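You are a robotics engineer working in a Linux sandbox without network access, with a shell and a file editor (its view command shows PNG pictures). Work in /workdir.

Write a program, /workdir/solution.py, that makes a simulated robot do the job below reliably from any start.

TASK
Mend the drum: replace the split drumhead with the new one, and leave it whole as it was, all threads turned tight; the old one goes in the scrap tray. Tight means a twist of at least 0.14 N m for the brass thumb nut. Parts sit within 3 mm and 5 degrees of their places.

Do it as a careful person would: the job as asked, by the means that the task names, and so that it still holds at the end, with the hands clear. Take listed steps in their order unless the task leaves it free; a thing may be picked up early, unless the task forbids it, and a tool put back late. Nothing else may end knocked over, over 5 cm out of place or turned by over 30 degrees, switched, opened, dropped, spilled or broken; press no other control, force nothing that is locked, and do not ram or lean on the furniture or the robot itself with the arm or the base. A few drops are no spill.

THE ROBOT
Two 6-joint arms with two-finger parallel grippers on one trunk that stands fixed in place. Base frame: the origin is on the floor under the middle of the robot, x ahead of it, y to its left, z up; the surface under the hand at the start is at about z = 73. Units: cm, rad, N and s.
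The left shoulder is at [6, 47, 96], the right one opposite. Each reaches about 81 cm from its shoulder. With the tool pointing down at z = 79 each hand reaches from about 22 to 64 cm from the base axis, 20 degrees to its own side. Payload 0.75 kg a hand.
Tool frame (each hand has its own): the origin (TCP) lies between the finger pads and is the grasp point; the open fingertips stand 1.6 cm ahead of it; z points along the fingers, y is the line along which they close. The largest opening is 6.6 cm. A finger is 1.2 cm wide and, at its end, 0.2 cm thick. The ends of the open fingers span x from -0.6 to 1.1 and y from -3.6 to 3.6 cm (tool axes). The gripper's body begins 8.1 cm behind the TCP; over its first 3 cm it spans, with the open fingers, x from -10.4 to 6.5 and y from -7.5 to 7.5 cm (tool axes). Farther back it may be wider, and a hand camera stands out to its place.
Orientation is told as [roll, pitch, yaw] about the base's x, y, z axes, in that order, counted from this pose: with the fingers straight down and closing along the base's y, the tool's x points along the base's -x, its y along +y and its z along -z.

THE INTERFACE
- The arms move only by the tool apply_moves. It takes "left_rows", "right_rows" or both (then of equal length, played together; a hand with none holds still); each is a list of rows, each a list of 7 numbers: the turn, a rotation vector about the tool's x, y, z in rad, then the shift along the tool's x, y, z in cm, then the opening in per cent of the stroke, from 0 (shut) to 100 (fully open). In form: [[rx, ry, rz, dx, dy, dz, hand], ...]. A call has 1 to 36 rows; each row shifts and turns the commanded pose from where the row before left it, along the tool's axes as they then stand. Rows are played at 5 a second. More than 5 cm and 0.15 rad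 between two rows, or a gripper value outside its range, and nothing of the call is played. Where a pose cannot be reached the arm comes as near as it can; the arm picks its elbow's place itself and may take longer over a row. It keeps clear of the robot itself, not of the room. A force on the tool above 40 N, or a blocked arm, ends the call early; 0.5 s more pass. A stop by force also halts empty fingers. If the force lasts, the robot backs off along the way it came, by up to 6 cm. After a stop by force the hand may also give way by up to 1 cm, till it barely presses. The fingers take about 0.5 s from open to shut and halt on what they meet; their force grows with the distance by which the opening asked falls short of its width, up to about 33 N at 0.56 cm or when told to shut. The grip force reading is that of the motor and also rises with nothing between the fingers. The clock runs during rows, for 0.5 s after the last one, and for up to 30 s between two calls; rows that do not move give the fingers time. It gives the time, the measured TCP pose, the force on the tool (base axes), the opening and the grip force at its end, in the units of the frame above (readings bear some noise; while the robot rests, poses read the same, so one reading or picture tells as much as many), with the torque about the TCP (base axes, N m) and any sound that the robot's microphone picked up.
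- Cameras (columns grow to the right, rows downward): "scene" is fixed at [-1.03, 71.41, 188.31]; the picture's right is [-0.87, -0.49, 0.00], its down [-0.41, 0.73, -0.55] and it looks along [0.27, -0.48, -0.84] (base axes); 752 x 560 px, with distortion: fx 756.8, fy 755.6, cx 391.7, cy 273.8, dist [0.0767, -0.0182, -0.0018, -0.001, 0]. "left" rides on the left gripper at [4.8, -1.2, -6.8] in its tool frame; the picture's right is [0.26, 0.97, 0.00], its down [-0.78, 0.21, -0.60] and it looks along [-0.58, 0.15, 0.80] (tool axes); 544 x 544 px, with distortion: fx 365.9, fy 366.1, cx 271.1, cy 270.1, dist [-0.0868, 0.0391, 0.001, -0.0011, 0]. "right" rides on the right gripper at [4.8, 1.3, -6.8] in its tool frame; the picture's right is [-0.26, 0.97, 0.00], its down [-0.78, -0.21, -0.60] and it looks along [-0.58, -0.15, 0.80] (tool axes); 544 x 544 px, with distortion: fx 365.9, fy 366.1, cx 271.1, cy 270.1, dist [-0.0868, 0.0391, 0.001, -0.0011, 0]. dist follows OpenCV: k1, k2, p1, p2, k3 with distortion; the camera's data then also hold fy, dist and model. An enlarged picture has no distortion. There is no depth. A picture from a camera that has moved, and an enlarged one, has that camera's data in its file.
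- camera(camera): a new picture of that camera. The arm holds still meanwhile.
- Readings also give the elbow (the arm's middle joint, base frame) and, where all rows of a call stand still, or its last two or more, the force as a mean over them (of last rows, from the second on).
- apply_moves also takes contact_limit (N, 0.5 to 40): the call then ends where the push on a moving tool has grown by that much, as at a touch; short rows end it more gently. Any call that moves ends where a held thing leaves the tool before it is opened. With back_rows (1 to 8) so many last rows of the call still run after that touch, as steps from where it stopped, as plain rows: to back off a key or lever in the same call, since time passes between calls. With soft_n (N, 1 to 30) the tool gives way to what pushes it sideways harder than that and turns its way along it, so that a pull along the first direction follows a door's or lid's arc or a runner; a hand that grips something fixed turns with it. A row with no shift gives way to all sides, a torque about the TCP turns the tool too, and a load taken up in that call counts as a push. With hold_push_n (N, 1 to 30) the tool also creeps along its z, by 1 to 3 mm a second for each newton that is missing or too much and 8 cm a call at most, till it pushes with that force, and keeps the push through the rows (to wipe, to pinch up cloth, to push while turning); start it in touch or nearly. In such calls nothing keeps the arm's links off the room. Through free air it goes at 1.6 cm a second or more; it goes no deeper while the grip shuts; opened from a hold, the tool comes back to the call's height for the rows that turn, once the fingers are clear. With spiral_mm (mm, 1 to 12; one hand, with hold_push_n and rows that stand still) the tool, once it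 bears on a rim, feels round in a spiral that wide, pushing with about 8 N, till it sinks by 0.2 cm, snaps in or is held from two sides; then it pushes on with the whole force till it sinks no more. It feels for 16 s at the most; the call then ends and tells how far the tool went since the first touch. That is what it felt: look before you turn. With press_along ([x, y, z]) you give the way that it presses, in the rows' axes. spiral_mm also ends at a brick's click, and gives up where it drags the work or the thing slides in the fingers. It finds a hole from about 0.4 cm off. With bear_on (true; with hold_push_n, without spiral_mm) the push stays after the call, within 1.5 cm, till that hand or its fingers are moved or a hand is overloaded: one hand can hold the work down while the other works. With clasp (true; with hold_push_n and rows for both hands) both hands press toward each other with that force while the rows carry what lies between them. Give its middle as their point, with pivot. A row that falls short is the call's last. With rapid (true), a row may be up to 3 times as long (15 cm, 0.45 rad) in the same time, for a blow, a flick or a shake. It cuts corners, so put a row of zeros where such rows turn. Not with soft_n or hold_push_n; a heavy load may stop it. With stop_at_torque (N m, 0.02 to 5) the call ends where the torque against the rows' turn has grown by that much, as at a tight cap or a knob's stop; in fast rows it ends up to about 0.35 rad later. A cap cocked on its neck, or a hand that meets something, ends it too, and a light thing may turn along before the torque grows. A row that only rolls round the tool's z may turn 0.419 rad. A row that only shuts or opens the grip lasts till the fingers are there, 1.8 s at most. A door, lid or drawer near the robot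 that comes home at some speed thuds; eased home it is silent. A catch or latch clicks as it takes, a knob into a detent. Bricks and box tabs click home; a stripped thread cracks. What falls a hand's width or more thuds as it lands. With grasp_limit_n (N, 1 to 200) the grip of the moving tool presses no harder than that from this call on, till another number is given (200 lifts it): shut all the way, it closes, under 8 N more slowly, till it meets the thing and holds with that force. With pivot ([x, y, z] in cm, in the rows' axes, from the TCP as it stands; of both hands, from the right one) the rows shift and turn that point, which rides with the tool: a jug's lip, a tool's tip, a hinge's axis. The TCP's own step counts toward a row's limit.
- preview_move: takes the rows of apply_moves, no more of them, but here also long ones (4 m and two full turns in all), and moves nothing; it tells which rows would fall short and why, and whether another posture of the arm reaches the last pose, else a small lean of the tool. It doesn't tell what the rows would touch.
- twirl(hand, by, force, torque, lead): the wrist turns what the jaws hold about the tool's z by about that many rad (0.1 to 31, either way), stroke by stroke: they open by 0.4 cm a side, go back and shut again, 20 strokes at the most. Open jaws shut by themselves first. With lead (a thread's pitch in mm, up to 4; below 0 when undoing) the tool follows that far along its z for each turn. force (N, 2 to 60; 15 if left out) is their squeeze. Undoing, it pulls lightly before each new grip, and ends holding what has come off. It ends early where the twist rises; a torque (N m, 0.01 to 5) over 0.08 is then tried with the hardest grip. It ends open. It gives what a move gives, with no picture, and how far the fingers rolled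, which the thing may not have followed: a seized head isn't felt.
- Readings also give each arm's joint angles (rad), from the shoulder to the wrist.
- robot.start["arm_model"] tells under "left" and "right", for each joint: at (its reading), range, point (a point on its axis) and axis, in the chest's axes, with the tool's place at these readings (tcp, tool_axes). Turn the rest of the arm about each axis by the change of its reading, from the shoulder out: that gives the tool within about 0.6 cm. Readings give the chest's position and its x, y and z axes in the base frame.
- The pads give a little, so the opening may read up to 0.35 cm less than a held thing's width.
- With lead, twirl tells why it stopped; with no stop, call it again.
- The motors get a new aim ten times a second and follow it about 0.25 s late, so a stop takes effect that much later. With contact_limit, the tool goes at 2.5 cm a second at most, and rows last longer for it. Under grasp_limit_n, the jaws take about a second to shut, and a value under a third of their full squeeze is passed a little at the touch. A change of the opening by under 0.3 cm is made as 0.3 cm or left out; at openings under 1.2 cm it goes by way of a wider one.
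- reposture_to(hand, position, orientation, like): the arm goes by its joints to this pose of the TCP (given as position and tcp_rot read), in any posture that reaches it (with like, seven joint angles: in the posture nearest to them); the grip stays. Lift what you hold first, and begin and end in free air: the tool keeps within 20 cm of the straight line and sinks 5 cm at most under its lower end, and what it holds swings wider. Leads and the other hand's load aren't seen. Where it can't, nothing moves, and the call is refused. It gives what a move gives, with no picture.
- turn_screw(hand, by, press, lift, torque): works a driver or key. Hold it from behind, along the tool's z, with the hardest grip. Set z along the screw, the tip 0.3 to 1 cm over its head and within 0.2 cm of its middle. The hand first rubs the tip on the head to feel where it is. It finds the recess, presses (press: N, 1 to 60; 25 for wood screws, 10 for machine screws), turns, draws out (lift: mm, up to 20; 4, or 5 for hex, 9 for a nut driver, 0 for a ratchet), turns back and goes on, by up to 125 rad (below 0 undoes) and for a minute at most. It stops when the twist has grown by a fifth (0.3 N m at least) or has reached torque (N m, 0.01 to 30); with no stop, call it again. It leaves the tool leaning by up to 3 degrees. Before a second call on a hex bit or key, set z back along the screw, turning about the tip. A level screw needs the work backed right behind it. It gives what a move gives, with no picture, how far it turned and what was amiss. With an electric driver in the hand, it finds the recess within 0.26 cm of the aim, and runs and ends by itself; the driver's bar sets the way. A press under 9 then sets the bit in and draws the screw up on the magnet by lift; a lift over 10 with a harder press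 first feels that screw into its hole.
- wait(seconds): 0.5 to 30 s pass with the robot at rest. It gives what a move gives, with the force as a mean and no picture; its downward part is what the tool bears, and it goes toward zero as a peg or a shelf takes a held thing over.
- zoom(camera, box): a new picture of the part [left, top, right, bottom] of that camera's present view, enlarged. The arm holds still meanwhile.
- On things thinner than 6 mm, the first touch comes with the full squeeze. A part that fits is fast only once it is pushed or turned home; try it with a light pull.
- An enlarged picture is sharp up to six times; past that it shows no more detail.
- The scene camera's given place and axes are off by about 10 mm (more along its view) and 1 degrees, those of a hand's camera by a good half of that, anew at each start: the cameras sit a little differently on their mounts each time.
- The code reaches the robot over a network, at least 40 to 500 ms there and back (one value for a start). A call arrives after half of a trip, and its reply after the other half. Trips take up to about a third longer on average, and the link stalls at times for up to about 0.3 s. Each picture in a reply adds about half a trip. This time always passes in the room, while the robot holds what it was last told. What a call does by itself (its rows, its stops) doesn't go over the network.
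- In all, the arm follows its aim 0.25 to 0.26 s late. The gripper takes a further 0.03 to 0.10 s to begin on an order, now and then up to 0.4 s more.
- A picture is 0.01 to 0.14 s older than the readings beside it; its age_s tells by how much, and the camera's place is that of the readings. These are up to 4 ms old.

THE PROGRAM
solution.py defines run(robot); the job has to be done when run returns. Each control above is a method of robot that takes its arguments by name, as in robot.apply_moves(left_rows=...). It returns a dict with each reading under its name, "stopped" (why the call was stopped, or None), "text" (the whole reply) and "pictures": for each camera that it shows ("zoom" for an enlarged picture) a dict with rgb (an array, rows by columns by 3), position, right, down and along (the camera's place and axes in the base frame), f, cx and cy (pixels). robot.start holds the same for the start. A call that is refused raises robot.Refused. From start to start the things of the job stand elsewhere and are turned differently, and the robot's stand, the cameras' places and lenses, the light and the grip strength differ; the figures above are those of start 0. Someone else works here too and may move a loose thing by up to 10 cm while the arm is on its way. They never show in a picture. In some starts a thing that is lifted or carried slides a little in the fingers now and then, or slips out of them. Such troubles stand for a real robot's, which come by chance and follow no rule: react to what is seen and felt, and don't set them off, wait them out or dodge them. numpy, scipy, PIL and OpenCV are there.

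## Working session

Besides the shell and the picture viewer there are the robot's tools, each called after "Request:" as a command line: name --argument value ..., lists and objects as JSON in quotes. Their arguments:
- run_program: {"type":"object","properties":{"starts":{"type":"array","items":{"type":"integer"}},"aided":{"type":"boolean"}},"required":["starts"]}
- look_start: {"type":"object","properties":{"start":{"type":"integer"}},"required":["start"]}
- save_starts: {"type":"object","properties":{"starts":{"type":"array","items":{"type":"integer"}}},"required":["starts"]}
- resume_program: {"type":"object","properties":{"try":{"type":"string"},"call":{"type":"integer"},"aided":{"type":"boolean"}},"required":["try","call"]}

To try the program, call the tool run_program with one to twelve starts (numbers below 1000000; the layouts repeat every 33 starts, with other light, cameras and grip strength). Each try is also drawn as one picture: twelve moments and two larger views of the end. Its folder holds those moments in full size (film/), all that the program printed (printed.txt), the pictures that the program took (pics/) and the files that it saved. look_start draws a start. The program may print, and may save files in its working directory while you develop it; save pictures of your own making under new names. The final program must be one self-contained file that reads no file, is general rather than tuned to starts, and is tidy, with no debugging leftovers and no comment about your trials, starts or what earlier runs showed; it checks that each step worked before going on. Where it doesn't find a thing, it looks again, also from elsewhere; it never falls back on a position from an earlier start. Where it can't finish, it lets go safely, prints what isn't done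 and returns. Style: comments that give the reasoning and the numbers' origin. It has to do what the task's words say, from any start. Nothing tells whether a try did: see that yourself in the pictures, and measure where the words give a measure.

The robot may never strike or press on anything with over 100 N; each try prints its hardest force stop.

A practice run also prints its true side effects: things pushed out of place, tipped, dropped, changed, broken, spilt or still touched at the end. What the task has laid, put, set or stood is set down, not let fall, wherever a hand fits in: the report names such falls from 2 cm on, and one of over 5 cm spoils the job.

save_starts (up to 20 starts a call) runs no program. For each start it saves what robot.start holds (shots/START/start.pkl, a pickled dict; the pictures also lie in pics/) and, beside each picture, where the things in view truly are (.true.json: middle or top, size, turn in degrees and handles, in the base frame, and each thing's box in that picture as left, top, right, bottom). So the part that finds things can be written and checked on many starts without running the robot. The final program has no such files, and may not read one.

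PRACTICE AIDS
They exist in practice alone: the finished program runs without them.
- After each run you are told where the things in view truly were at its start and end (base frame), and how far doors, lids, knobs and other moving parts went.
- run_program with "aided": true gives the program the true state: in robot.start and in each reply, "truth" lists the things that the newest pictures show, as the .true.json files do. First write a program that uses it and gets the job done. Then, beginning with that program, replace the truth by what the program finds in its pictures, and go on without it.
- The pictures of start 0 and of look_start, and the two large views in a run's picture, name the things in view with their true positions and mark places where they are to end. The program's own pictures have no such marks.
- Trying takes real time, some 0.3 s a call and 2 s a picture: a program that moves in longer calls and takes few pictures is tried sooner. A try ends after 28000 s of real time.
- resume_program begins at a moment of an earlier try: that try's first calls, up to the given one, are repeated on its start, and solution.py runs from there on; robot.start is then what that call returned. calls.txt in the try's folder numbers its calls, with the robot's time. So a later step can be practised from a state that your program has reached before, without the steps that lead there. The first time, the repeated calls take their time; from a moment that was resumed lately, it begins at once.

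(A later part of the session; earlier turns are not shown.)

```bash
cd /workdir && cat parts/00*.py parts/10*.py
```

```text
import math

import cv2
import numpy as np
from scipy.optimize import least_squares
from scipy.spatial.transform import Rotation

UP = np.array([0.0, 0.0, 1.0])
TOOL_DOWN = np.diag([-1.0, 1.0, -1.0])  # tool axes at roll = pitch = yaw = 0
STROKE = 6.6                            # largest opening, cm


def rot(v):
    """Rotation matrix of a rotation vector."""
    return cv2.Rodrigues(np.asarray(v, float))[0]


def rotvec(R):
    return Rotation.from_matrix(R).as_rotvec()


def pose(p=(0, 0, 0), R=None):
    T = np.eye(4)
    T[:3, 3] = p
    if R is not None:
        T[:3, :3] = R
    return T


def inv(T):
    return pose(-T[:3, :3].T @ T[:3, 3], T[:3, :3].T)


def apply(T, P):
    return np.asarray(P, float) @ T[:3, :3].T + T[:3, 3]


def twist(x):
    """Small pose change from six numbers: shift, then rotation vector."""
    return pose(x[:3], rot(x[3:6]))


def untwist(T):
    return np.r_[T[:3, 3], rotvec(T[:3, :3])]


def shifted(T, d):
    return pose(T[:3, 3] + d, T[:3, :3])


def blend(A, B, t):
    """The pose a fraction t of the straight way from A to B."""
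    turn = rotvec(A[:3, :3].T @ B[:3, :3])
    return pose(A[:3, 3] + t * (B[:3, 3] - A[:3, 3]), A[:3, :3] @ rot(t * turn))


def flat(x, y, z, yaw=0.0):
    return pose([x, y, z], rot(UP * yaw))


def levelled(T, z):
    return flat(T[0, 3], T[1, 3], z, bearing(T[:3, 0]))


def lean_of(T):
    """The angle between a pose's z axis and the vertical."""
    return math.acos(min(1.0, abs(T[2, 2])))


def downward(p, yaw):
    """Tool pose with the fingers straight down; the camera then looks toward yaw."""
    return pose(p, rot(UP * yaw) @ TOOL_DOWN)


def heading(a):
    return np.array([math.cos(a), math.sin(a), 0.0])


def bearing(v):
    return math.atan2(v[1], v[0])


def wrap(a, period=2 * math.pi):
    return (a + period / 2) % period - period / 2


def norm(v):
    return float(np.linalg.norm(v))


def unit(v):
    return v / (np.linalg.norm(v, axis=-1, keepdims=True) + 1e-12)


class Chain:
    """Kinematics of one arm from the robot's own arm model."""

    JOINTS = [0, 1, 3, 4, 5, 6]  # the model's third joint is a dummy

    def __init__(self, model, chest):
        j = self.JOINTS
        self.rest = np.array(model["at"])[j]
        self.points = np.array(model["point"])[j] + chest
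        self.axes = unit(np.array(model["axis"])[j])
        self.limits = np.array(model["range"])[j]
        self.tool = pose(np.array(model["tcp"]) + chest,
                         Rotation.from_matrix(np.array(model["tool_axes"]).T).as_matrix())
        self.shoulder = self.points[1]

    def forward(self, q):
        """Tool pose and Jacobian (base axes) at joint angles q."""
        R, t = np.eye(3), np.zeros(3)
        axes, points = np.empty((6, 3)), np.empty((6, 3))
        for i in range(6):
            axes[i], points[i] = R @ self.axes[i], R @ self.points[i] + t
            R = R @ rot(self.axes[i] * (q[i] - self.rest[i]))
            t = points[i] - R @ self.points[i]
        T = pose(t, R) @ self.tool
        return T, np.vstack([np.cross(axes, T[:3, 3] - points).T, axes.T])

    def inverse(self, T, q):
        """Joint angles near q for the tool pose T, or None."""
        q = np.array(q, float)
        for _ in range(40):
            now, J = self.forward(q)
            e = np.r_[T[:3, 3] - now[:3, 3], 20 * rotvec(T[:3, :3] @ now[:3, :3].T)]
            if norm(e) < 2e-3:
                return q
            J[3:] *= 20
            d = np.linalg.solve(J.T @ J + 1e-2 * np.eye(6), J.T @ e)
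            q += d * min(1.0, 0.4 / np.abs(d).max())
        return None


# ---------------------------------------------------------------- pictures

class Shot:
    """A picture with its camera pose and two feature planes: brightness and warmth.

    Warmth, (R - B) / (R + B), hardly depends on shading: brass is about 0.42, the table
    0.13, steel and the new head 0, the shell -0.3.
    """

    def __init__(self, picture):
        self.rgb = picture["rgb"]
        self.height, self.width = self.rgb.shape[:2]
        self.focal = np.array([picture["f"], picture.get("fy", picture["f"])])
        self.centre = np.array([picture["cx"], picture["cy"]])
        self.lens = np.array(picture.get("dist", np.zeros(5)), float)
        axes = np.array([picture["right"], picture["down"], picture["along"]]).T
        self.T = pose(picture["position"], Rotation.from_matrix(axes).as_matrix())
        x = cv2.GaussianBlur(self.rgb.astype(np.float32), (0, 0), 0.8)
        self.light = np.sqrt(x.mean(2) / 64)
        self.warmth = (x[..., 0] - x[..., 2]) / (x[..., 0] + x[..., 2] + 30)
        self.planes = np.dstack([self.light, self.warmth])
        self.hidden = np.zeros((self.height, self.width), np.uint8)

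    def project(self, X):
        """Pixels of points in the camera's frame."""
        n = np.clip(X[..., :2] / np.maximum(X[..., 2:], 0.5), -1.5, 1.5)
        x, y = n[..., 0], n[..., 1]
        k1, k2, p1, p2 = self.lens[:4]
        r = x * x + y * y
        g = 1 + r * (k1 + k2 * r)
        return np.stack([x * g + 2 * p1 * x * y + p2 * (r + 2 * x * x),
                         y * g + p1 * (r + 2 * y * y) + 2 * p2 * x * y], -1) * self.focal + self.centre

    def pixels(self, P):
        return self.project(apply(inv(self.T), P))

    def on_plane(self, uv, z):
        """Where the rays of these pixels meet the level plane at height z."""
        K = np.array([[self.focal[0], 0, self.centre[0]], [0, self.focal[1], self.centre[1]], [0, 0, 1]])
        n = cv2.undistortPoints(np.asarray(uv, float).reshape(-1, 1, 2), K, self.lens)[:, 0]
        rays = np.c_[n, np.ones(len(n))] @ self.T[:3, :3].T
        return self.T[:3, 3] + rays * ((z - self.T[2, 3]) / np.minimum(rays[:, 2:], -1e-3))

    def shows(self, uv):
        i = np.round(uv).astype(int)
        u, v = i[..., 0], i[..., 1]
        inside = (u >= 2) & (v >= 2) & (u < self.width - 2) & (v < self.height - 2)
        return inside & (self.hidden[np.clip(v, 0, self.height - 1), np.clip(u, 0, self.width - 1)] == 0)

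    def covered(self, *solids, margin=0):
        """The mask of what these convex solids, each given by its corners, cover in the picture."""
        mask = np.zeros_like(self.hidden)
        for corners in solids:
            X = apply(inv(self.T), corners)
            X = X[X[:, 2] > 1.0]
            if len(X) > 2:
                hull = cv2.convexHull(np.round(self.project(X)).astype(np.int32))
                cv2.fillConvexPoly(mask, hull, 1)
                cv2.polylines(mask, [hull], True, 1, 2 * margin + 1)
        return mask

    def hide(self, corners, margin=4):
        self.hidden |= self.covered(corners, margin=margin)


# What an edge has on its inner side; it decides which change across the edge counts.
ANY, BRASS, BLUE, DARK, LIGHT = range(5)


class Outline:
    """The edges of a thing as seen from `eye`, and the solids that may cover them."""

    def __init__(self, eye):
        self.eye = eye
        self.edges, self.tubes, self.boxes = [], [], []
        self.detail = 2 if 0 < eye[2] < 23 else 1  # from close by, edges are longer in the picture

    def add(self, P, along, outward, kind):
        self.edges.append([P, np.broadcast_to(along, P.shape), np.broadcast_to(outward, P.shape),
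                           np.broadcast_to(kind, len(P))])

    def circle(self, c, r, z, n, kind=ANY, facing=0):
        """A level circle; facing = 1 keeps only the arc toward the eye, -1 the arc away."""
        a = (np.arange(n * self.detail) + 0.5) * 2 * math.pi / (n * self.detail)
        e = np.c_[np.cos(a), np.sin(a), 0 * a]
        P = e * r + [c[0], c[1], z]
        keep = ((self.eye - P) * e).sum(1) * facing >= 0
        self.add(P, np.cross(UP, e), e, np.where(keep, kind, -1))

    def flanks(self, c, r, z0, z1, n, kind=ANY):
        """The two silhouette lines of an upright cylinder."""
        v = self.eye[:2] - c[:2]
        half = math.acos(min(1.0, r / (norm(v) + 1e-9)))
        for a in (bearing(v) + half, bearing(v) - half):
            foot = heading(a) * r + [c[0], c[1], 0]
            self.line(foot + UP * z0, foot + UP * z1, n, heading(a), kind if half > 0 else -1)

    def line(self, A, B, n, outward, kind=ANY):
        t = (np.arange(n * self.detail) + 0.5) / (n * self.detail)
        self.add(A + t[:, None] * (B - A), unit(B - A), outward, kind)

    def in_sight(self, P):
        """Which points no solid covers; solids are shrunk a little so that their own edges pass."""
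        e = 0.03
        d = unit(self.eye - P)
        d = np.where(np.abs(d) < 1e-6, 1e-6, d)
        clear = np.ones(len(P), bool)
        for c, inner, outer, z0, z1 in self.tubes:
            ta, tb = (z0 + e - P[:, 2]) / d[:, 2], (z1 - e - P[:, 2]) / d[:, 2]
            t0, t1 = np.maximum(np.minimum(ta, tb), 0), np.maximum(ta, tb)
            o, v = P[:, :2] - c[:2], d[:, :2]
            nearest = np.clip(-(o * v).sum(1) / (v * v).sum(1), t0, t1)
            r0, r1, rn = (np.linalg.norm(o + t[:, None] * v, axis=1) for t in (t0, t1, nearest))
            clear &= ~((t1 > t0) & (rn < outer - e) & (np.maximum(r0, r1) > inner + e))
        for yaw, low, high in self.boxes:
            R = rot(UP * yaw)
            o, v = P @ R, d @ R
            v = np.where(np.abs(v) < 1e-6, 1e-6, v)
            ta, tb = (np.array(low) + e - o) / v, (np.array(high) - e - o) / v
            clear &= np.maximum(np.minimum(ta, tb).max(1), 0) >= np.maximum(ta, tb).min(1)
        return clear


def edge_samples(shot, outline_of, T, cover=None):
    """The visible edge points of a thing at pose T: pixels, normals in the picture, kinds, and
    how far each moves along its normal for a twist of the thing about its own origin."""
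    C = inv(shot.T) @ T
    outline = outline_of(inv(C)[:3, 3])
    P, along, outward, kind = (np.concatenate(x) for x in zip(*outline.edges))
    X = apply(C, P)
    keep = (kind >= 0) & (X[:, 2] > 2) & shot.shows(shot.project(X))
    keep[keep] = outline.in_sight(P[keep])
    if cover is not None:
        cover_of, at = cover
        keep[keep] = cover_of(apply(inv(at), shot.T[:3, 3])).in_sight(apply(inv(at) @ T, P[keep]))
    P, X, along, outward, kind = P[keep], X[keep], along[keep], outward[keep], kind[keep]
    uv = shot.project(X)
    G = np.stack([(shot.project(X + 0.01 * C[:3, i]) - uv) / 0.01 for i in range(3)], -1)
    normal = unit(np.einsum("nij,nj->ni", G, along)[:, ::-1] * [1, -1])
    a = np.einsum("ni,nij->nj", normal, G)
    sign = np.where((a * outward).sum(1) < 0, -1.0, 1.0)[:, None]
    return uv, normal * sign, kind, np.c_[a, np.cross(P, a)] * sign


def edge_strength(shot, uv, normal, kind, reach):
    """Edge strength (0 to 1) at each pixel step within `reach` along each normal."""
    steps = np.arange(-reach - 1, reach + 2)
    grid = (uv[:, None] + steps[None, :, None] * normal[:, None]).astype(np.float32)
    aside = (normal[:, None, ::-1] * [1, -1]).astype(np.float32)
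    v = sum(cv2.remap(shot.planes, grid + j * aside, None, cv2.INTER_LINEAR,
                      borderMode=cv2.BORDER_REPLICATE) for j in (-1, 0, 1)) / 3
    slope = (v[:, 2:] - v[:, :-2]) / 2
    light, warmth, k = slope[..., 0], slope[..., 1], kind[:, None]
    s = np.select([k == ANY, k == BRASS, k == BLUE, k == DARK, k == LIGHT],
                  [np.hypot(light, 1.5 * warmth), -warmth, warmth, light, -light])
    s = np.maximum(s, 0) * shot.shows(grid[:, 1:-1])
    return s / (s + 0.03)  # 0.03 a pixel is a clear edge; glints count for little more


class Fit:
    """A fitted pose, the share of its edges that were found, and its information matrix."""

    def __init__(self, T, share=0.0, count=0, information=None):
        self.T, self.share, self.count, self.information = T, share, count, information


def fit_edges(shots, outline_of, T, spread, reaches=(12, 6, 4), prior=None, cover=None):
    """Move the pose T until the thing's outline lies on the edges in the shots.

    `spread` is the prior's standard deviation for each part of the twist. Each point is drawn
    softly toward all edges near it, over a shrinking range, so a wrong neighbour seldom wins.
    """
    prior = T if prior is None else prior
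    stiffness = np.diag(1 / np.array(spread, float) ** 2)
    for reach in reaches:
        parts = []
        for shot in shots:
            uv, normal, kind, J = edge_samples(shot, outline_of, T, cover)
            if len(uv):
                parts.append((edge_strength(shot, uv, normal, kind, reach + 2), kind, J))
        if sum(len(p[1]) for p in parts) < 8:
            return Fit(T)
        s, kind, J = (np.concatenate(x) for x in zip(*parts))
        left, mid, right = s[:, :-2], s[:, 1:-1], s[:, 2:]
        peak = (mid >= left) & (mid > right) & (mid > 0.21)
        place = np.arange(-reach - 1, reach + 2) + peak * 0.5 * (left - right) / np.minimum(
            left - 2 * mid + right, -1e-9)
        trust = np.where(kind == ANY, 1.0, 2.0)
        strength = peak * mid * trust[:, None]
        x0, x = untwist(inv(prior) @ T), np.zeros(6)
        for sigma in np.geomspace(reach / 2, max(reach / 8, 0.8), 8):
            gap = place - (J @ x)[:, None]
            w = strength * np.exp(-0.5 * (gap / sigma) ** 2)
            total = w.sum(1)
            pull = (w * gap).sum(1) / (total + 1e-9)
            # Neighbouring points err alike, so each counts as if it were three sigma uncertain.
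            weight = trust * total / (total + 0.15) / (3 * sigma) ** 2
            H = (J.T * weight) @ J
            x += np.linalg.solve(H + stiffness, J.T @ (weight * pull) - stiffness @ (x0 + x))
        T = T @ twist(x)
    return Fit(T, float((total > 0.15).mean()), len(total), H)


def search_edges(shots, outline_of, T, twists, blur=2.0, cover=None):
    """Of many small twists of T, the one that puts most of the outline on edges."""
    score = np.zeros(len(twists))
    for shot in shots:
        uv, normal, kind, J = edge_samples(shot, outline_of, T, cover)
        if not len(uv):
            continue
        moves = np.round(twists @ J.T).astype(np.int32)
        reach = int(min(np.abs(moves).max() + 1, 120))
        s = edge_strength(shot, uv, normal, kind, reach).astype(np.float32)
        s = cv2.GaussianBlur(s * s, (0, 0), sigmaX=blur, sigmaY=0.01)
        s = (s - s.mean(1, keepdims=True)) * np.where(kind == ANY, 1, 2)[:, None]
        score += s[np.arange(len(uv)), np.clip(moves + reach, 0, 2 * reach)].sum(1)
    return T @ twist(twists[score.argmax()])


def lattice(*ranges):
    """All twists on a grid; each range is (half width, step), or None for a part held at zero."""
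    axes = [np.zeros(1) if r is None else np.arange(-r[0], r[0] + r[1] / 2, r[1]) for r in ranges]
    axes += [np.zeros(1)] * (6 - len(axes))
    return np.stack(np.meshgrid(*axes), -1).reshape(-1, 6)


def brass_patches(shot):
    """A mask for each brass-coloured patch."""
    table = np.percentile(shot.warmth[shot.light > 1.0], 75) if (shot.light > 1.0).any() else 0.13
    brass = (shot.warmth > np.clip(table, 0.08, 0.2) + 0.14) & (shot.light > 0.5) & (shot.hidden == 0)
    brass = cv2.morphologyEx(brass.astype(np.uint8), cv2.MORPH_OPEN, np.ones((3, 3)))
    return [cv2.drawContours(np.zeros_like(brass), [outline], 0, 1, cv2.FILLED)
            for outline in cv2.findContours(brass, cv2.RETR_EXTERNAL, cv2.CHAIN_APPROX_NONE)[0] if len(outline) > 25]
```

```bash
cd /workdir && cat parts/15*.py parts/17*.py parts/18*.py
```

```text
# ---------------------------------------------------------------- the parts' shapes
# Sizes in cm, measured on close pictures; heights count from the table under the shell.

TABLE = 73.0
ORIGIN, NOTHING = np.zeros(3), np.zeros((0, 3))
STUD_CIRCLE, STUD_R, STUD_TOP = 10.4, 0.27, 6.3
SHELL_R, SHELL_TOP = 7.57, 5.5
RING_R, RING_FOOT, RING_TOP = 8.37, 4.3, 5.0              # a head, seated on the shell
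SKIN_R, SKIN = 7.8, 5.7
HOOP_IN, HOOP_OUT, HOOP_TOP = 7.9, 8.37, 6.86
EAR_END, EAR_HALF, EAR_TOP, HOLE_R = 11.46, 1.06, 5.33, 0.43
NUT_R, FACE_R, NECK_R, BORE_R = 1.09, 1.0, 0.61, 0.32
NECK_H, KNURL_TOP, NUT_H = 1.3, 2.25, 2.4
TRAY_HALF, TRAY_TOP, TRAY_FLOOR = 11.0, 2.8, 0.4
REST_R, REST_TOP = 5.0, 5.0                               # the block under the new head
TIP, PAD_MIDDLE = 1.6, 0.37                               # the fingertips along the tool's z and x


def stud(k):
    return heading(k * math.pi / 3) * STUD_CIRCLE


def finger_edges(width, side, back):
    """Far inner and near outer edge of a finger, `back` cm behind its tip (tool frame)."""
    return (np.array([-0.117 - 0.357 * back, side * (width / 2 + 0.097 * back), TIP - back]),
            np.array([0.859 + 0.202 * back, side * (width / 2 + 0.18 + 0.426 * back), TIP - back]))


def open_fingers(eye):
    o = Outline(eye)
    for side in (1, -1):
        outward = np.array([0.0, side, 0.0])
        o.line(finger_edges(STROKE, side, 0.1)[0], finger_edges(STROKE, side, 4.5)[0], 24, -outward, DARK)
        o.line(finger_edges(STROKE, side, 0.15)[1], finger_edges(STROKE, side, 2.2)[1], 20, outward, DARK)
        y = side * (STROKE / 2 + 0.014)
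        o.line(np.array([0.0, y, TIP]), np.array([0.7, y, TIP]), 8, -outward, DARK)
    return o


def finger_hulls(width):
    """Convex pieces that together cover both fingers (tool frame)."""
    for side in (1, -1):
        blade = []
        for back in range(9):
            far, near = finger_edges(width, side, back)
            blade += [far, near, [near[0], side * width / 2, near[2]], [far[0], near[1], far[2]]]
        yield np.array(blade)
        yield np.array([[x, side * (width / 2 + y), z] for x in (-2.0, 1.45)
                        for y in (1.2, 3, 5, 8) for z in (-0.6, -2.5, -4.5, -6)])


def add_nut(o, c, z):
    """A thumb nut standing on its neck at height z."""
    o.tubes += [(c, -1, NUT_R, z + NECK_H, z + KNURL_TOP), (c, -1, NECK_R, z, z + NECK_H)]
    if o.detail == 1:
        o.circle(c, BORE_R, z + NUT_H, 12, DARK)
        o.circle(c, NUT_R, z + (KNURL_TOP + NUT_H) / 2, 24, BRASS, facing=-1)
    else:  # from close by, glints and mirrored things change the colours
        o.circle(c, BORE_R, z + NUT_H, 12)
        o.circle(c, FACE_R, z + NUT_H, 24)
    o.circle(c, NUT_R, z + NECK_H, 24, BRASS if o.detail == 1 else ANY, facing=1)
    o.flanks(c, NUT_R, z + NECK_H, z + KNURL_TOP, 4, BRASS)
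    o.flanks(c, NECK_R, z, z + NECK_H, 4, BRASS)


def add_hoop(o):
    o.tubes.append((ORIGIN, HOOP_IN, HOOP_OUT, RING_TOP, HOOP_TOP))
    o.circle(ORIGIN, HOOP_IN, HOOP_TOP, 90)
    o.circle(ORIGIN, HOOP_OUT, HOOP_TOP, 90, facing=-1 if o.detail == 1 else 0)
    for k in range(6):
        yaw = k * math.pi / 3
        e, t, z = heading(yaw), heading(yaw + math.pi / 2), UP * EAR_TOP
        o.boxes.append((yaw, [HOOP_IN, -EAR_HALF, RING_TOP], [EAR_END, EAR_HALF, EAR_TOP]))
        for s in (t, -t):
            o.line(e * 8.5 + s * EAR_HALF + z, e * EAR_END + s * EAR_HALF + z, 7, s)
        o.line(e * EAR_END - t * EAR_HALF + z, e * EAR_END + t * EAR_HALF + z, 5, e)


def add_ear(o):
    """One ear with its bare stud, about the middle of its hole; x points outward."""
    o.detail = 2
    o.tubes += [(-stud(0), HOOP_IN, HOOP_OUT + 0.15, -1.0, HOOP_TOP - EAR_TOP),
                (ORIGIN, -1, STUD_R, 0, STUD_TOP - EAR_TOP)]
    e, t = heading(0), heading(math.pi / 2)
    end = e * (EAR_END - STUD_CIRCLE)
    for s in (t, -t):
        o.line(s * EAR_HALF - 1.7 * e, s * EAR_HALF + end, 10, s)
    o.line(end - t * EAR_HALF, end + t * EAR_HALF, 10, e)
    o.circle(ORIGIN, HOLE_R, 0, 8)


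def add_stud_end(o):
    """The part of a stud that stands out of its ear; its end is chamfered."""
    o.detail = 2
    o.circle(ORIGIN, STUD_R - 0.06, STUD_TOP - EAR_TOP, 10)
    o.flanks(ORIGIN, STUD_R, 0.1, STUD_TOP - EAR_TOP, 2)


def add_shell(o, stud_top):
    o.tubes.append((ORIGIN, -1, SHELL_R, 0, SHELL_TOP))
    o.circle(ORIGIN, SHELL_R, 0, 60, BLUE, facing=1)
    o.flanks(ORIGIN, SHELL_R, 0, RING_FOOT, 5, BLUE)
    for k in range(6):
        o.boxes.append((k * math.pi / 3, [7.5, -0.6, 1.4], [11.1, 0.6, 2.6]))
        o.flanks(stud(k), STUD_R, 2.6, stud_top, round(2.2 * (stud_top - 2.6)))


def add_head(o):
    o.tubes += [(ORIGIN, -1, RING_R, RING_FOOT, RING_TOP), (ORIGIN, -1, SKIN_R, RING_TOP, SKIN)]
    o.circle(ORIGIN, SKIN_R, SKIN, 90, LIGHT)
    o.circle(ORIGIN, RING_R, RING_FOOT, 90, facing=1)
    o.circle(ORIGIN, RING_R, RING_TOP, 90, facing=-1)


def add_tray(o):
    for k in range(4):
        e, t = heading(k * math.pi / 2), heading((k + 1) * math.pi / 2)
        middle = e * TRAY_HALF + UP * (0 if o.eye @ e > TRAY_HALF else TRAY_TOP)
        o.line(middle - 9 * t, middle + 9 * t, 30, e, BLUE)


class Shape:
    """What the finder needs to know of a thing: its outline, the rim to look for first (half
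    width and height; round unless it has four corners), and how often it repeats in a turn."""

    def __init__(self, draw, rim, height, repeats):
        self.draw, self.rim, self.height, self.repeats = draw, rim, height, repeats

    def __call__(self, eye):
        o = Outline(eye)
        self.draw(o)
        return o


def drum_shape(nuts, hoop, head):
    """The drum as far as it is put together; `nuts` tells how high each stands above its ear."""
    def draw(o):
        add_shell(o, RING_TOP if hoop else STUD_TOP)
        if hoop:
            add_hoop(o)
            o.tubes.append((ORIGIN, -1, RING_R, RING_FOOT, RING_TOP))
            o.circle(ORIGIN, RING_R, RING_FOOT, 60, facing=1)
        elif head:
            add_head(o)
        else:
            o.circle(ORIGIN, SHELL_R, SHELL_TOP, 90, facing=-1)
        for k, lift in nuts.items():
            add_nut(o, stud(k), EAR_TOP + lift)
    if hoop:
        return Shape(draw, HOOP_IN, HOOP_TOP, 6)
    return Shape(draw, SKIN_R, SKIN, 6) if head else Shape(draw, SHELL_R, SHELL_TOP, 6)


NUT = Shape(lambda o: add_nut(o, ORIGIN, 0.0), NUT_R, NUT_H, 0)
EAR = Shape(add_ear, HOLE_R, 0.0, 1)
STUD_END = Shape(add_stud_end, STUD_R, 0.0, 0)
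HOOP = Shape(add_hoop, HOOP_IN, HOOP_TOP, 6)
SHELL = Shape(lambda o: add_shell(o, STUD_TOP), SHELL_R, SHELL_TOP, 6)
HEAD = Shape(add_head, SKIN_R, SKIN, 0)
TRAY = Shape(add_tray, TRAY_HALF, TRAY_TOP, 4)


# ---------------------------------------------------------------- finding things on the table

CELL = 0.5
GRID_X, GRID_Y = np.arange(14, 84, CELL), np.arange(-90, 90, CELL)
GRID = np.stack(np.meshgrid(GRID_X, GRID_Y, indexing="ij"), -1)


def top_view(shot, image, z, fineness=1):
    """An image of the shot laid on the level plane at height z, and where that is in view."""
    xs, ys = (a[0] + CELL * ((np.arange(len(a) * fineness) + 0.5) / fineness - 0.5) for a in (GRID_X, GRID_Y))
    X = apply(inv(shot.T), np.stack([*np.meshgrid(xs, ys, indexing="ij"), np.full((len(xs), len(ys)), z)], -1))
    uv = shot.project(X)
    return cv2.remap(image, uv.astype(np.float32), None, cv2.INTER_LINEAR), shot.shows(uv) & (X[..., 2] > 3)


def edge_directions(shot, z):
    """Edges in the top view as complex numbers with the angle doubled, so that sides don't count."""
    planes, seen = top_view(shot, shot.planes * np.float32([1, 1.5]), z, 3)
    g = (cv2.Sobel(planes, -1, 0, 1) + 1j * cv2.Sobel(planes, -1, 1, 0)) / 8
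    field = (g * g).sum(-1)
    field *= cv2.erode(seen.astype(np.uint8), np.ones((3, 3))) / (np.abs(field) + 0.03 ** 2)
    return field.reshape(len(GRID_X), 3, len(GRID_Y), 3).mean((1, 3))


def rim_pattern(shape, yaw):
    """The edge directions that the shape's rim makes, with half a centimetre of tolerance."""
    a = np.arange(-32, 33) * CELL
    w = (a[:, None] + 1j * a) * np.exp(-1j * yaw)
    if shape.repeats == 4:
        size, direction = np.maximum(abs(w.real), abs(w.imag)), np.sign(abs(w.real) - abs(w.imag))
    else:
        size, direction = abs(w), w * w / (abs(w) ** 2 + 1e-9)
    return np.exp(-0.5 * ((size - shape.rim) / 0.5) ** 2) * direction * np.exp(2j * yaw)


def candidates(shot, shape, near, allowed, count=3):
    """Level poses at the height of `near`, in the allowed cells, where a rim like the shape's shows."""
    field = edge_directions(shot, near[2, 3] + shape.height)
    yaws = np.arange(0, math.pi / 2, 0.1) if shape.repeats == 4 else [0.0]
    votes = np.stack([sum(cv2.filter2D(part(field), -1, part(rim_pattern(shape, yaw)), borderType=cv2.BORDER_CONSTANT)
                          for part in (np.real, np.imag)) for yaw in yaws])
    votes *= allowed
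    for _ in range(count):
        k, i, j = np.unravel_index(votes.argmax(), votes.shape)
        if votes[k, i, j] < 10:  # a whole rim gives about a hundred
            return
        yield flat(*GRID[i, j], near[2, 3], yaws[k])
        votes *= np.linalg.norm(GRID - GRID[i, j], axis=-1) > 3


def turned_like(T, other, repeats):
    """Of the poses that look the same as T, the one turned most like `other`."""
    turn = bearing((inv(other) @ T)[:3, 0])
    return T @ flat(0, 0, 0, (wrap(turn, 2 * math.pi / repeats) if repeats else 0) - turn)


def match(shots, shape, T, tilt=0.01, rise=0.3, step=0.15, cover=None):
    """Fit a thing that stands within eight steps (cm) of T."""
    turn = (0.6 * step, 0.12 * step) if shape.repeats else None
    twists = lattice((8 * step, step), (8 * step, step), None, None, None, turn)
    found = search_edges(shots, shape, T, twists, cover=cover)
    return fit_edges(shots, shape, found, [2, 2, rise, tilt, tilt, 0.1 if turn else 1e-4], (10, 6, 4), cover=cover)


def match_turned(shot, shape, T, pivot, swing, **looseness):
    """Like `match`, for a thing that may also have turned by `swing` about a point of its own."""
    best = Fit(T)
    for turn in sorted(np.arange(-int(swing / 0.08), int(swing / 0.08) + 1) * 0.08, key=abs):
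        fit = match([shot], shape, T @ flat(*pivot, turn) @ pose(-pivot), **looseness)
        if fit.share > best.share + 0.02:
            best = fit
        if best.share > 0.88:  # a fit that is off by an ear's width stays under 0.75
            break
    return best


def find(shot, shape, near, within, others=(), **looseness):
    """The best fit of the shape within so far of the pose `near`, and clear of the other things."""
    best, allowed = Fit(near), np.linalg.norm(GRID - near[:2, 3], axis=-1) < within
    for thing in others:
        allowed &= thing.gap(GRID) > 0
    for T in candidates(shot, shape, near, allowed):
        yaws = bearing(near[:3, 0]) + np.arange(-3, 3) * math.pi / 18 if shape.repeats == 6 else [0.0]
        for yaw in yaws:
            fit = match([shot], shape, T @ flat(0, 0, 0, yaw), **looseness)
            if fit.count > 60 and fit.share > best.share:
                best = fit
    best.T = turned_like(best.T, near, shape.repeats)
    if shape.repeats == 6 and best.count:  # where nuts are missing, one of the six turns fits better
        fits = [fit_edges([shot], shape, best.T @ flat(0, 0, 0, k * math.pi / 3), [0.1] * 3 + [0.005] * 3, (4,))
                for k in range(6)]
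        best = max(fits, key=lambda fit: fit.share + 0.04 * (fit is fits[0]))
    return best


def bare_table(shots):
    """The grid cells that any shot shows in the table's colour."""
    bare = np.zeros(GRID.shape[:2], bool)
    for shot in shots:
        colour, seen = top_view(shot, cv2.blur(shot.rgb.astype(np.float32), (3, 3)), TABLE)
        r, g, b = np.moveaxis(colour, -1, 0)
        tint = np.dstack([r - b, 2 * g - r - b]) / (r + g + b + 1)[..., None]
        warm = seen & (tint[..., 0] > 0.06) & (r > 40)
        if warm.sum() > 500:
            bare |= warm & (np.abs(tint - np.median(tint[warm], 0)).max(-1) < 0.035)
    return cv2.morphologyEx(bare.astype(np.uint8), cv2.MORPH_OPEN, np.ones((3, 3))) > 0


# ---------------------------------------------------------------- room on the table

PLATFORM_EDGE, PLATFORM_TOP = 19.5, 83.5  # the robot's own stand
CLUTTER_TOP = 100.0                       # whatever is not part of the job is taken to be this tall

# Corners of the gripper's rail, motor housing, camera and wrist (tool frame).
GRIPPER = np.array([[x, y, z] for xs, ys, zs in (((-2.0, 2.3), (-7.5, -4, 4, 7.5), (-7.5, -10)),
                                                 ((-11, -6), (-3, 3), (-8.5, -13.5)),
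                                                 ((4, 8.5), (-3.5, 3.5), (-6, -10)),
                                                 ((-4, 4), (-4, 4), (-15, -20, -24)))
                    for x in xs for y in ys for z in zs])


class Thing:
    """Something that stands on the table: its pose, its footprint and its height."""

    def __init__(self, T, half, top, square=False):
        self.T, self.half, self.top, self.square = T, half, top, square

    @property
    def at(self):
        return self.T[:3, 3]

    def gap(self, P):
        """Level distance from the footprint to each point; below zero inside it."""
        o = (P[..., :2] - self.at[:2]) @ self.T[:2, :2]
        if not self.square:
            return np.linalg.norm(o, axis=-1) - self.half
        o = np.abs(o) - self.half
        return np.linalg.norm(np.maximum(o, 0), axis=-1) + np.minimum(o.max(-1), 0)


class Bench:
    """The table's edges, the things of the job, and the clutter that has to be left alone."""

    def __init__(self, bare, things):
        self.things = things
        for thing in things:
            bare = bare | (thing.gap(GRID) < 3.5)  # with the strip that it hides from the cameras
        _, labels, stats, _ = cv2.connectedComponentsWithStats(
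            cv2.morphologyEx(bare.astype(np.uint8), cv2.MORPH_OPEN, np.ones((9, 9))))
        top = labels == 1 + stats[1:, cv2.CC_STAT_AREA].argmax()
        # Floor of the table's colour makes bulges, so each edge is taken where most of it lies.
        columns = top[:, top.sum(0) > 40]
        self.near = max(GRID_X[int(np.percentile(columns.argmax(0), 75))], PLATFORM_EDGE + 1.5)
        rows = top[(GRID_X > self.near + 3) & (GRID_X < self.near + 35)]
        self.right = GRID_Y[int(np.percentile(rows.argmax(1), 80))]
        self.left = GRID_Y[-1 - int(np.percentile(rows[:, ::-1].argmax(1), 80))]
        clutter = ~bare & (self.from_edge(GRID) > 4)
        clutter = cv2.morphologyEx(clutter.astype(np.uint8), cv2.MORPH_OPEN, np.ones((4, 4)))
        self.clutter = cv2.distanceTransform(1 - clutter, cv2.DIST_L2, 5) * CELL

    def from_edge(self, P):
        return np.minimum(P[..., 0] - self.near, np.minimum(P[..., 1] - self.right, self.left - P[..., 1]))

    def from_clutter(self, P):
        i = np.round((P[..., :2] - GRID[0, 0]) / CELL).astype(int)
        return self.clutter[np.clip(i[..., 0], 0, len(GRID_X) - 1), np.clip(i[..., 1], 0, len(GRID_Y) - 1)]

    def room(self, P, besides=()):
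        """Level distance from each point to the nearest thing or clutter."""
        return np.min([self.from_clutter(P)] + [t.gap(P) for t in self.things if t not in besides], 0)

    def clearance(self, P, besides=()):
        """How far the nearest of the points stays from everything, over it or beside it."""
        z = P[:, 2]
        gaps = [z - TABLE, np.maximum(P[:, 0] - PLATFORM_EDGE, z - PLATFORM_TOP),
                np.maximum(self.from_clutter(P), z - CLUTTER_TOP)]
        gaps += [np.maximum(t.gap(P), z - TABLE - t.top) for t in self.things if t not in besides]
        return float(np.min(gaps))
```

```bash
cd /workdir && cat parts/20*.py parts/30*.py
```

```text
# ---------------------------------------------------------------- the arms

class Trouble(Exception):
    """A step that did not work and could not be put right."""


class Arm:
    """One arm, moved in true coordinates.

    Friction gives each joint a dead band: it moves only once its command leads it by BAND, and
    gravity shifts that band by SAG. Every move therefore adds the lead that its direction needs,
    and `lead` remembers where the command was left. Both tables come from stepping the joints.
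    """

    BAND = np.array([0.0015, 0.012, 0.007, 0.003, 0.0035, 0.0025])
    SAG = np.array([0.0, 0.014, -0.007, 0.0, 0.006, 0.0])
    SLIP = np.array([0.0012, 0.002, 0.002, 0.003, 0.003, 0.004])  # least step a joint makes
    ELBOW_LEAST = 0.5                                             # the arm is straight at 0.2

    def __init__(self, robot, side, start):
        self.robot, self.side = robot, side
        self.sign = 1 if side == "left" else -1
        self.chain = Chain(start["arm_model"][side], np.array(start["chest position"]))
        self.offset, self.lead, self.opening = np.zeros(6), np.zeros(6), 100.0
        self.load = NOTHING  # points of what the hand holds (tool frame)
        self.nut = ORIGIN    # the foot of the nut that it last closed on (tool frame)
        self.read(start)
        self.stated_mount = inv(self.chain.forward(self.q)[0]) @ Shot(start["pictures"][side]).T
        self.mount = self.stated_mount

    def read(self, reply):
        key = self.side + "_"
        turn = Rotation.from_euler("xyz", reply[key + "tcp_rot"]).as_matrix()
        self.q = np.array(reply[key + "joint angles"])[Chain.JOINTS]
        self.refine(pose(reply[key + "position"], turn @ TOOL_DOWN))
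        self.width, self.force = reply[key + "width"], np.array(reply[key + "force"])
        self.reply = reply

    def refine(self, stated):
        """The stated pose is told more finely than the joint angles, so take them from it."""
        q = self.chain.inverse(stated, self.q)
        if q is not None and np.abs(q - self.q).max() < 0.1:
            self.q = q

    @property
    def T(self):
        return self.chain.forward(self.q + self.offset)[0]

    def call(self, control, **arguments):
        self.read(getattr(self.robot, control)(**arguments))
        if self.reply["stopped"]:
            self.lead = self.SAG.copy()  # a stop sets the command to where the arm is
        return self.reply

    def drifted(self, before, joints=slice(6)):
        """Resting joints creep or get pushed, while their command stays."""
        most = np.maximum(self.BAND, np.abs(self.lead))
        self.lead[joints] = np.clip(self.lead + before - self.q, -most, most)[joints]

    def picture(self):
        shot, before = Shot(self.robot.camera(camera=self.side)["pictures"][self.side]), self.q
        self.refine(shot.T @ inv(self.stated_mount))
        self.drifted(before)
        shot.q, shot.T = self.q, self.T @ self.mount
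        return shot

    def look(self):
        return self.masked(self.picture())

    def masked(self, shot):
        """The shot with the fingers and what they hold marked as covering the view."""
        for hull in (*finger_hulls(self.width), self.load):
            shot.hide(apply(self.T, hull))
        return shot

    def solve(self, T, q=None):
        """Joint readings for the true pose T, or None where that is too near a limit."""
        q = self.chain.inverse(T, (self.q if q is None else q) + self.offset)
        if q is None:
            return None
        q = q - self.offset
        low, high = self.chain.limits.T
        usable = (q > low + 0.05).all() and (q < high - 0.05).all()
        return q if usable and q[2] > self.ELBOW_LEAST and q[4] > 0.15 else None

    def posture(self, T):
        """Joint readings for T with the elbow up and the wrist bent down or aside, or None."""
        toward = self.toward(T[:3, 3] - 20 * T[:3, 2]) * self.chain.axes[0, 2]  # the wrist is 20 cm back
        for forearm in (0.0, 1.3, -1.3):
            for roll in (0.0, 2.0, -2.0):
                q = self.solve(T, np.array([toward, 0.4, 1.4, forearm, 1.3, roll]))
                if q is not None and abs(q[3]) < 2.0:
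                    return q
        return None

    def through(self, poses):
        """The posture for the first of the poses from which the others follow in turn, or None."""
        first = q = self.posture(poses[0])
        for T in poses[1:]:
            before, q = q, None if q is None else self.solve(T, q)
            if q is None or np.abs(q - before).max() > 1.0:
                return None
        return first

    def line(self, poses, step, turn):
        """Joint way points for straight lines through the poses, or None."""
        way, q, A = [], self.q, self.T
        for B in poses:
            x = untwist(inv(A) @ B)
            n = int(max(norm(x[:3]) / step, norm(x[3:]) / turn)) + 1
            for i in range(1, n + 1):
                q = self.solve(blend(A, B, i / n), q)
                if q is None:
                    return None
                way.append(q)
            A = B
        return way

    def rows(self, way):
        """Rows that take the joints through the way points; also the lead they end with."""
        lead, last, rows = np.clip(self.lead, -self.BAND, self.BAND), self.q.copy(), []
        A = self.chain.forward(self.q + self.lead - self.SAG)[0]
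        for q in way:
            moving = np.abs(q - last) > self.SLIP / 2
            lead[moving] = (np.sign(q - last) * self.BAND)[moving]
            last[moving] = q[moving]
            B = self.chain.forward(q + lead - self.SAG)[0]
            x = untwist(inv(A) @ B)
            n = int(max(norm(x[:3]) / 4.9, norm(x[3:]) / 0.148)) + 1  # a row's limits
            for i in range(n):
                y = untwist(inv(blend(A, B, i / n)) @ blend(A, B, (i + 1) / n))
                rows.append([*map(float, y[3:]), *map(float, y[:3]), self.opening])
            A = B
        return rows, lead

    def follow(self, way, touching=False, **options):
        """Play the way points; returns why that was stopped, or None. Where they end in a touch,
        what the joints fall short by is further lead."""
        rows, self.lead = self.rows(way)
        for i in range(0, len(rows), 36):
            reply = self.call("apply_moves", **{self.side + "_rows": rows[i:i + 36]}, **options)
            if reply["stopped"]:
                return reply["stopped"]
        if touching:
            self.lead += way[-1] - self.q
        return None

    def move(self, *poses, step=3.5, turn=0.12, width=None, **options):
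        """Go in straight lines through the poses, `step` cm a row (five rows a second)."""
        way = self.line(poses, step, turn)
        if way is None:
            raise Trouble(f"the {self.side} hand cannot reach {poses[-1][:3, 3].round(1)}")
        if width is not None:
            self.opening = 100 * width / STROKE
        return self.follow(way, **options)

    def rise(self, by, step=1.0):
        """Go straight up, or up and toward the shoulder where that is out of reach."""
        inward = -heading(self.toward(self.T[:3, 3]))
        goals = [shifted(self.T, by * (UP + slope * inward)) for slope in (0, 0.3, 0.6, 1.0)]
        return self.move(next((T for T in goals if self.solve(T) is not None), goals[0]), step=step)

    def swing(self, *stops, width=None, pace=1.0):
        """Go through these joint readings in straight lines of the joints."""
        way = []
        for a, b in zip((self.q,) + stops, stops):
            travel = norm(self.chain.forward(b)[0][:3, 3] - self.chain.forward(a)[0][:3, 3])
            n = int(max(travel / 3.5, np.abs(b - a).max() / 0.12) / pace) + 1
            way += [a + (b - a) * i / n for i in range(1, n + 1)]
        if width is not None:
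            self.opening = 100 * width / STROKE
        return self.follow(way)

    def settle(self, T, within=(0.1, 0.1, 0.15), angle=0.02, tries=6, point=ORIGIN, onward=None):
        """Trim until `point` (tool frame) is where T puts it, within so much along each of the
        tool's axes, or along `onward` instead of z. Joints move in small jumps, so each trim moves
        only those joints whose jump helps more than its scatter harms."""
        axes = T[:3, :3] if onward is None else np.c_[T[:3, :2], onward]
        weight = np.kron(np.eye(2), np.linalg.inv(axes)) / np.r_[within, angle, angle, 2 * angle][:, None]
        for attempt in range(tries + 1):
            now, J = self.chain.forward(self.q + self.offset)
            e = weight @ np.r_[apply(T, point) - apply(now, point), rotvec(T[:3, :3] @ now[:3, :3].T)]
            if np.abs(e).max() < 1 or attempt == tries:
                LOG('   settled', attempt, e)  #dbg
                return np.abs(e).max() < 1
            J[:3] += np.cross(J[3:].T, now[:3, :3] @ point).T
            J = weight @ J
            options = []
            for bits in range(1, 64):
                used = np.array([bits >> i & 1 for i in range(6)], bool)
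                d = np.zeros(6)
                d[used] = np.linalg.lstsq(J[:, used], e, rcond=None)[0]
                d = np.sign(d) * np.maximum(np.abs(d), self.SLIP)
                scatter = J * self.SLIP * np.where(d * self.lead < 0, 1.0, 0.5)
                options.append((norm(J @ d - e) ** 2 + (scatter[:, used] ** 2).sum(), bits, d))
            q0, l0 = self.q, self.lead  #dbg
            self.follow([self.q + min(options)[2]])
            TRIM(self.side, l0, min(options)[2], self.q - q0)  #dbg

    def sinking(self, point):
        """How the joints and `point` (tool frame) move per cm that the shoulder alone lowers it."""
        T, J = self.chain.forward(self.q + self.offset)
        v = J[:3, 1] + np.cross(J[3:, 1], T[:3, :3] @ point)
        return np.eye(6)[1] / -v[2], v / -v[2]

    def sink(self, by, step=0.15):
        """Go down with the shoulder alone: where several joints start together, each breaks loose
        at its own moment and the tool strays by millimetres."""
        d, n = self.sinking(ORIGIN)[0] * by, math.ceil(abs(by) / step)
        return self.follow([self.q + d * (i + 1) / n for i in range(n)], touching=by > 0)

    def wrist(self, rows, **options):
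        """Play rows that leave the arm's other joints alone; if those get pushed, their lead changes."""
        before = self.q
        stopped = self.call("apply_moves", **{self.side + "_rows": rows}, **options)["stopped"]
        if not stopped:
            self.drifted(before, slice(5))
        return stopped

    def hand(self, width, force=None):
        self.opening = 100 * width / STROKE
        self.wrist([[0.0] * 6 + [self.opening]], **({} if force is None else {"grasp_limit_n": force}))
        return self.width

    def roll(self, angle, pace=0.41, **options):
        """Turn the wrist alone, `pace` rad a row; returns why that was stopped, or None."""
        n = max(math.ceil(abs(angle) / pace), 1)
        return self.wrist([[0.0, 0.0, float(angle) / n, 0.0, 0.0, 0.0, self.opening]] * n, **options)

    @property
    def rolled(self):
        """The wrist's turn from its middle, counted about the tool's z."""
        return -self.sign * self.q[5]

    def upright(self, p, rolled):
        """The pose with the fingers straight down at p and the wrist rolled about that far."""
        return downward(p, self.toward(p) - rolled + self.sign * self.offset[5])

    def plumb(self, p):
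        """The pose with the fingers straight down at p, turned as they are now."""
        return downward(p, bearing(-self.T[:3, 0]))

    def viewing(self, target, distance, lean, yaw=0.0, roll=0.0):
        """The tool pose that shows the target between the open fingertips."""
        R = rot(UP * self.toward(target)) @ rot([0, -lean, 0]) @ rot(UP * yaw) @ rot([roll, 0, 0]) @ TOOL_DOWN
        eye = self.mount[:3, 3]
        return pose(target - R @ (eye + distance * unit(np.array([0.5, 0, TIP]) - eye)), R)

    def toward(self, p):
        return bearing(p[:2] - self.chain.shoulder[:2])

    def distance(self, P):
        return np.linalg.norm(P[..., :2] - self.chain.shoulder[:2], axis=-1)


# ---------------------------------------------------------------- calibration

def root(information):
    values, vectors = np.linalg.eigh(information)
    return (vectors * np.sqrt(np.maximum(values, 0))).T


class Calibration:
    """Joint offsets and camera mounts of both arms, from pictures of the fingers and of the
    whole drum, which stands level on the table while they are taken."""

    # Joint offsets, then mount shift and turn: the errors that the robot's description gives.
    SPREAD = np.array([0.01, 0.01, 0.01, 0.03, 0.03, 0.05, 0.5, 0.5, 0.5, 0.006, 0.006, 0.006])

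    def __init__(self, arms, drum):
        self.arms, self.fingers, self.views = arms, [], []
        self.x = self.guess = np.r_[np.zeros(24), drum[:2, 3], bearing(drum[:3, 0])]

    def unpack(self, x, arm):
        own = x[12 * self.arms.index(arm):][:12]
        return own[:6], twist(own[6:]) @ arm.stated_mount

    @staticmethod
    def drum(x):
        return flat(x[24], x[25], TABLE, x[26])

    def residuals(self, x):
        out = [(x - self.guess) / np.r_[self.SPREAD, self.SPREAD, 10, 10, 0.5]]
        for arm, seen, weight in self.fingers:
            out.append(weight @ untwist(inv(self.unpack(x, arm)[1] @ seen)))
        for arm, q, seen, weight in self.views:
            offset, mount = self.unpack(x, arm)
            out.append(weight @ untwist(inv(arm.chain.forward(q + offset)[0] @ mount @ seen) @ self.drum(x)))
        return np.concatenate(out)

    def solve(self):
        """Update the arms; returns the drum's pose."""
        self.x = least_squares(self.residuals, self.x, loss="soft_l1", f_scale=2.0, x_scale="jac").x
        for arm in self.arms:
            arm.offset, arm.mount = self.unpack(self.x, arm)
        return self.drum(self.x)

    def sound(self):
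        """Whether each arm has views enough, and they agree to within their stated errors."""
        enough = all(sum(v[0] is arm for v in self.views) >= 4 and any(f[0] is arm for f in self.fingers)
                     for arm in self.arms)
        return enough and np.mean(self.residuals(self.x) ** 2) < 1.5

    def add_fingers(self, arm, shot):
        """`shot` shows the arm's own open fingers, unmasked."""
        T = arm.T
        if not any(entry[0] is arm for entry in self.fingers):
            for _ in range(2):
                T = search_edges([shot], open_fingers, T, lattice(*[(1.5, 0.1)] * 3), blur=3)
        fit = fit_edges([shot], open_fingers, T, [1, 1, 1, 0.01, 0.01, 0.01])
        if fit.share > 0.7:
            self.fingers.append((arm, inv(shot.T) @ fit.T, root(fit.information)))
        return fit.share > 0.7

    def add_drum(self, arm, shot, fit):
        # The arm's own model is good to about 0.4 mm and 2 mrad, however sharp the picture.
        slack = np.diag([0.04, 0.04, 0.04, 0.002, 0.002, 0.002]) ** 2
        covariance = np.linalg.inv(fit.information + np.eye(6)) + slack
        self.views.append((arm, shot.q, inv(shot.T) @ fit.T, root(np.linalg.inv(covariance))))
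```

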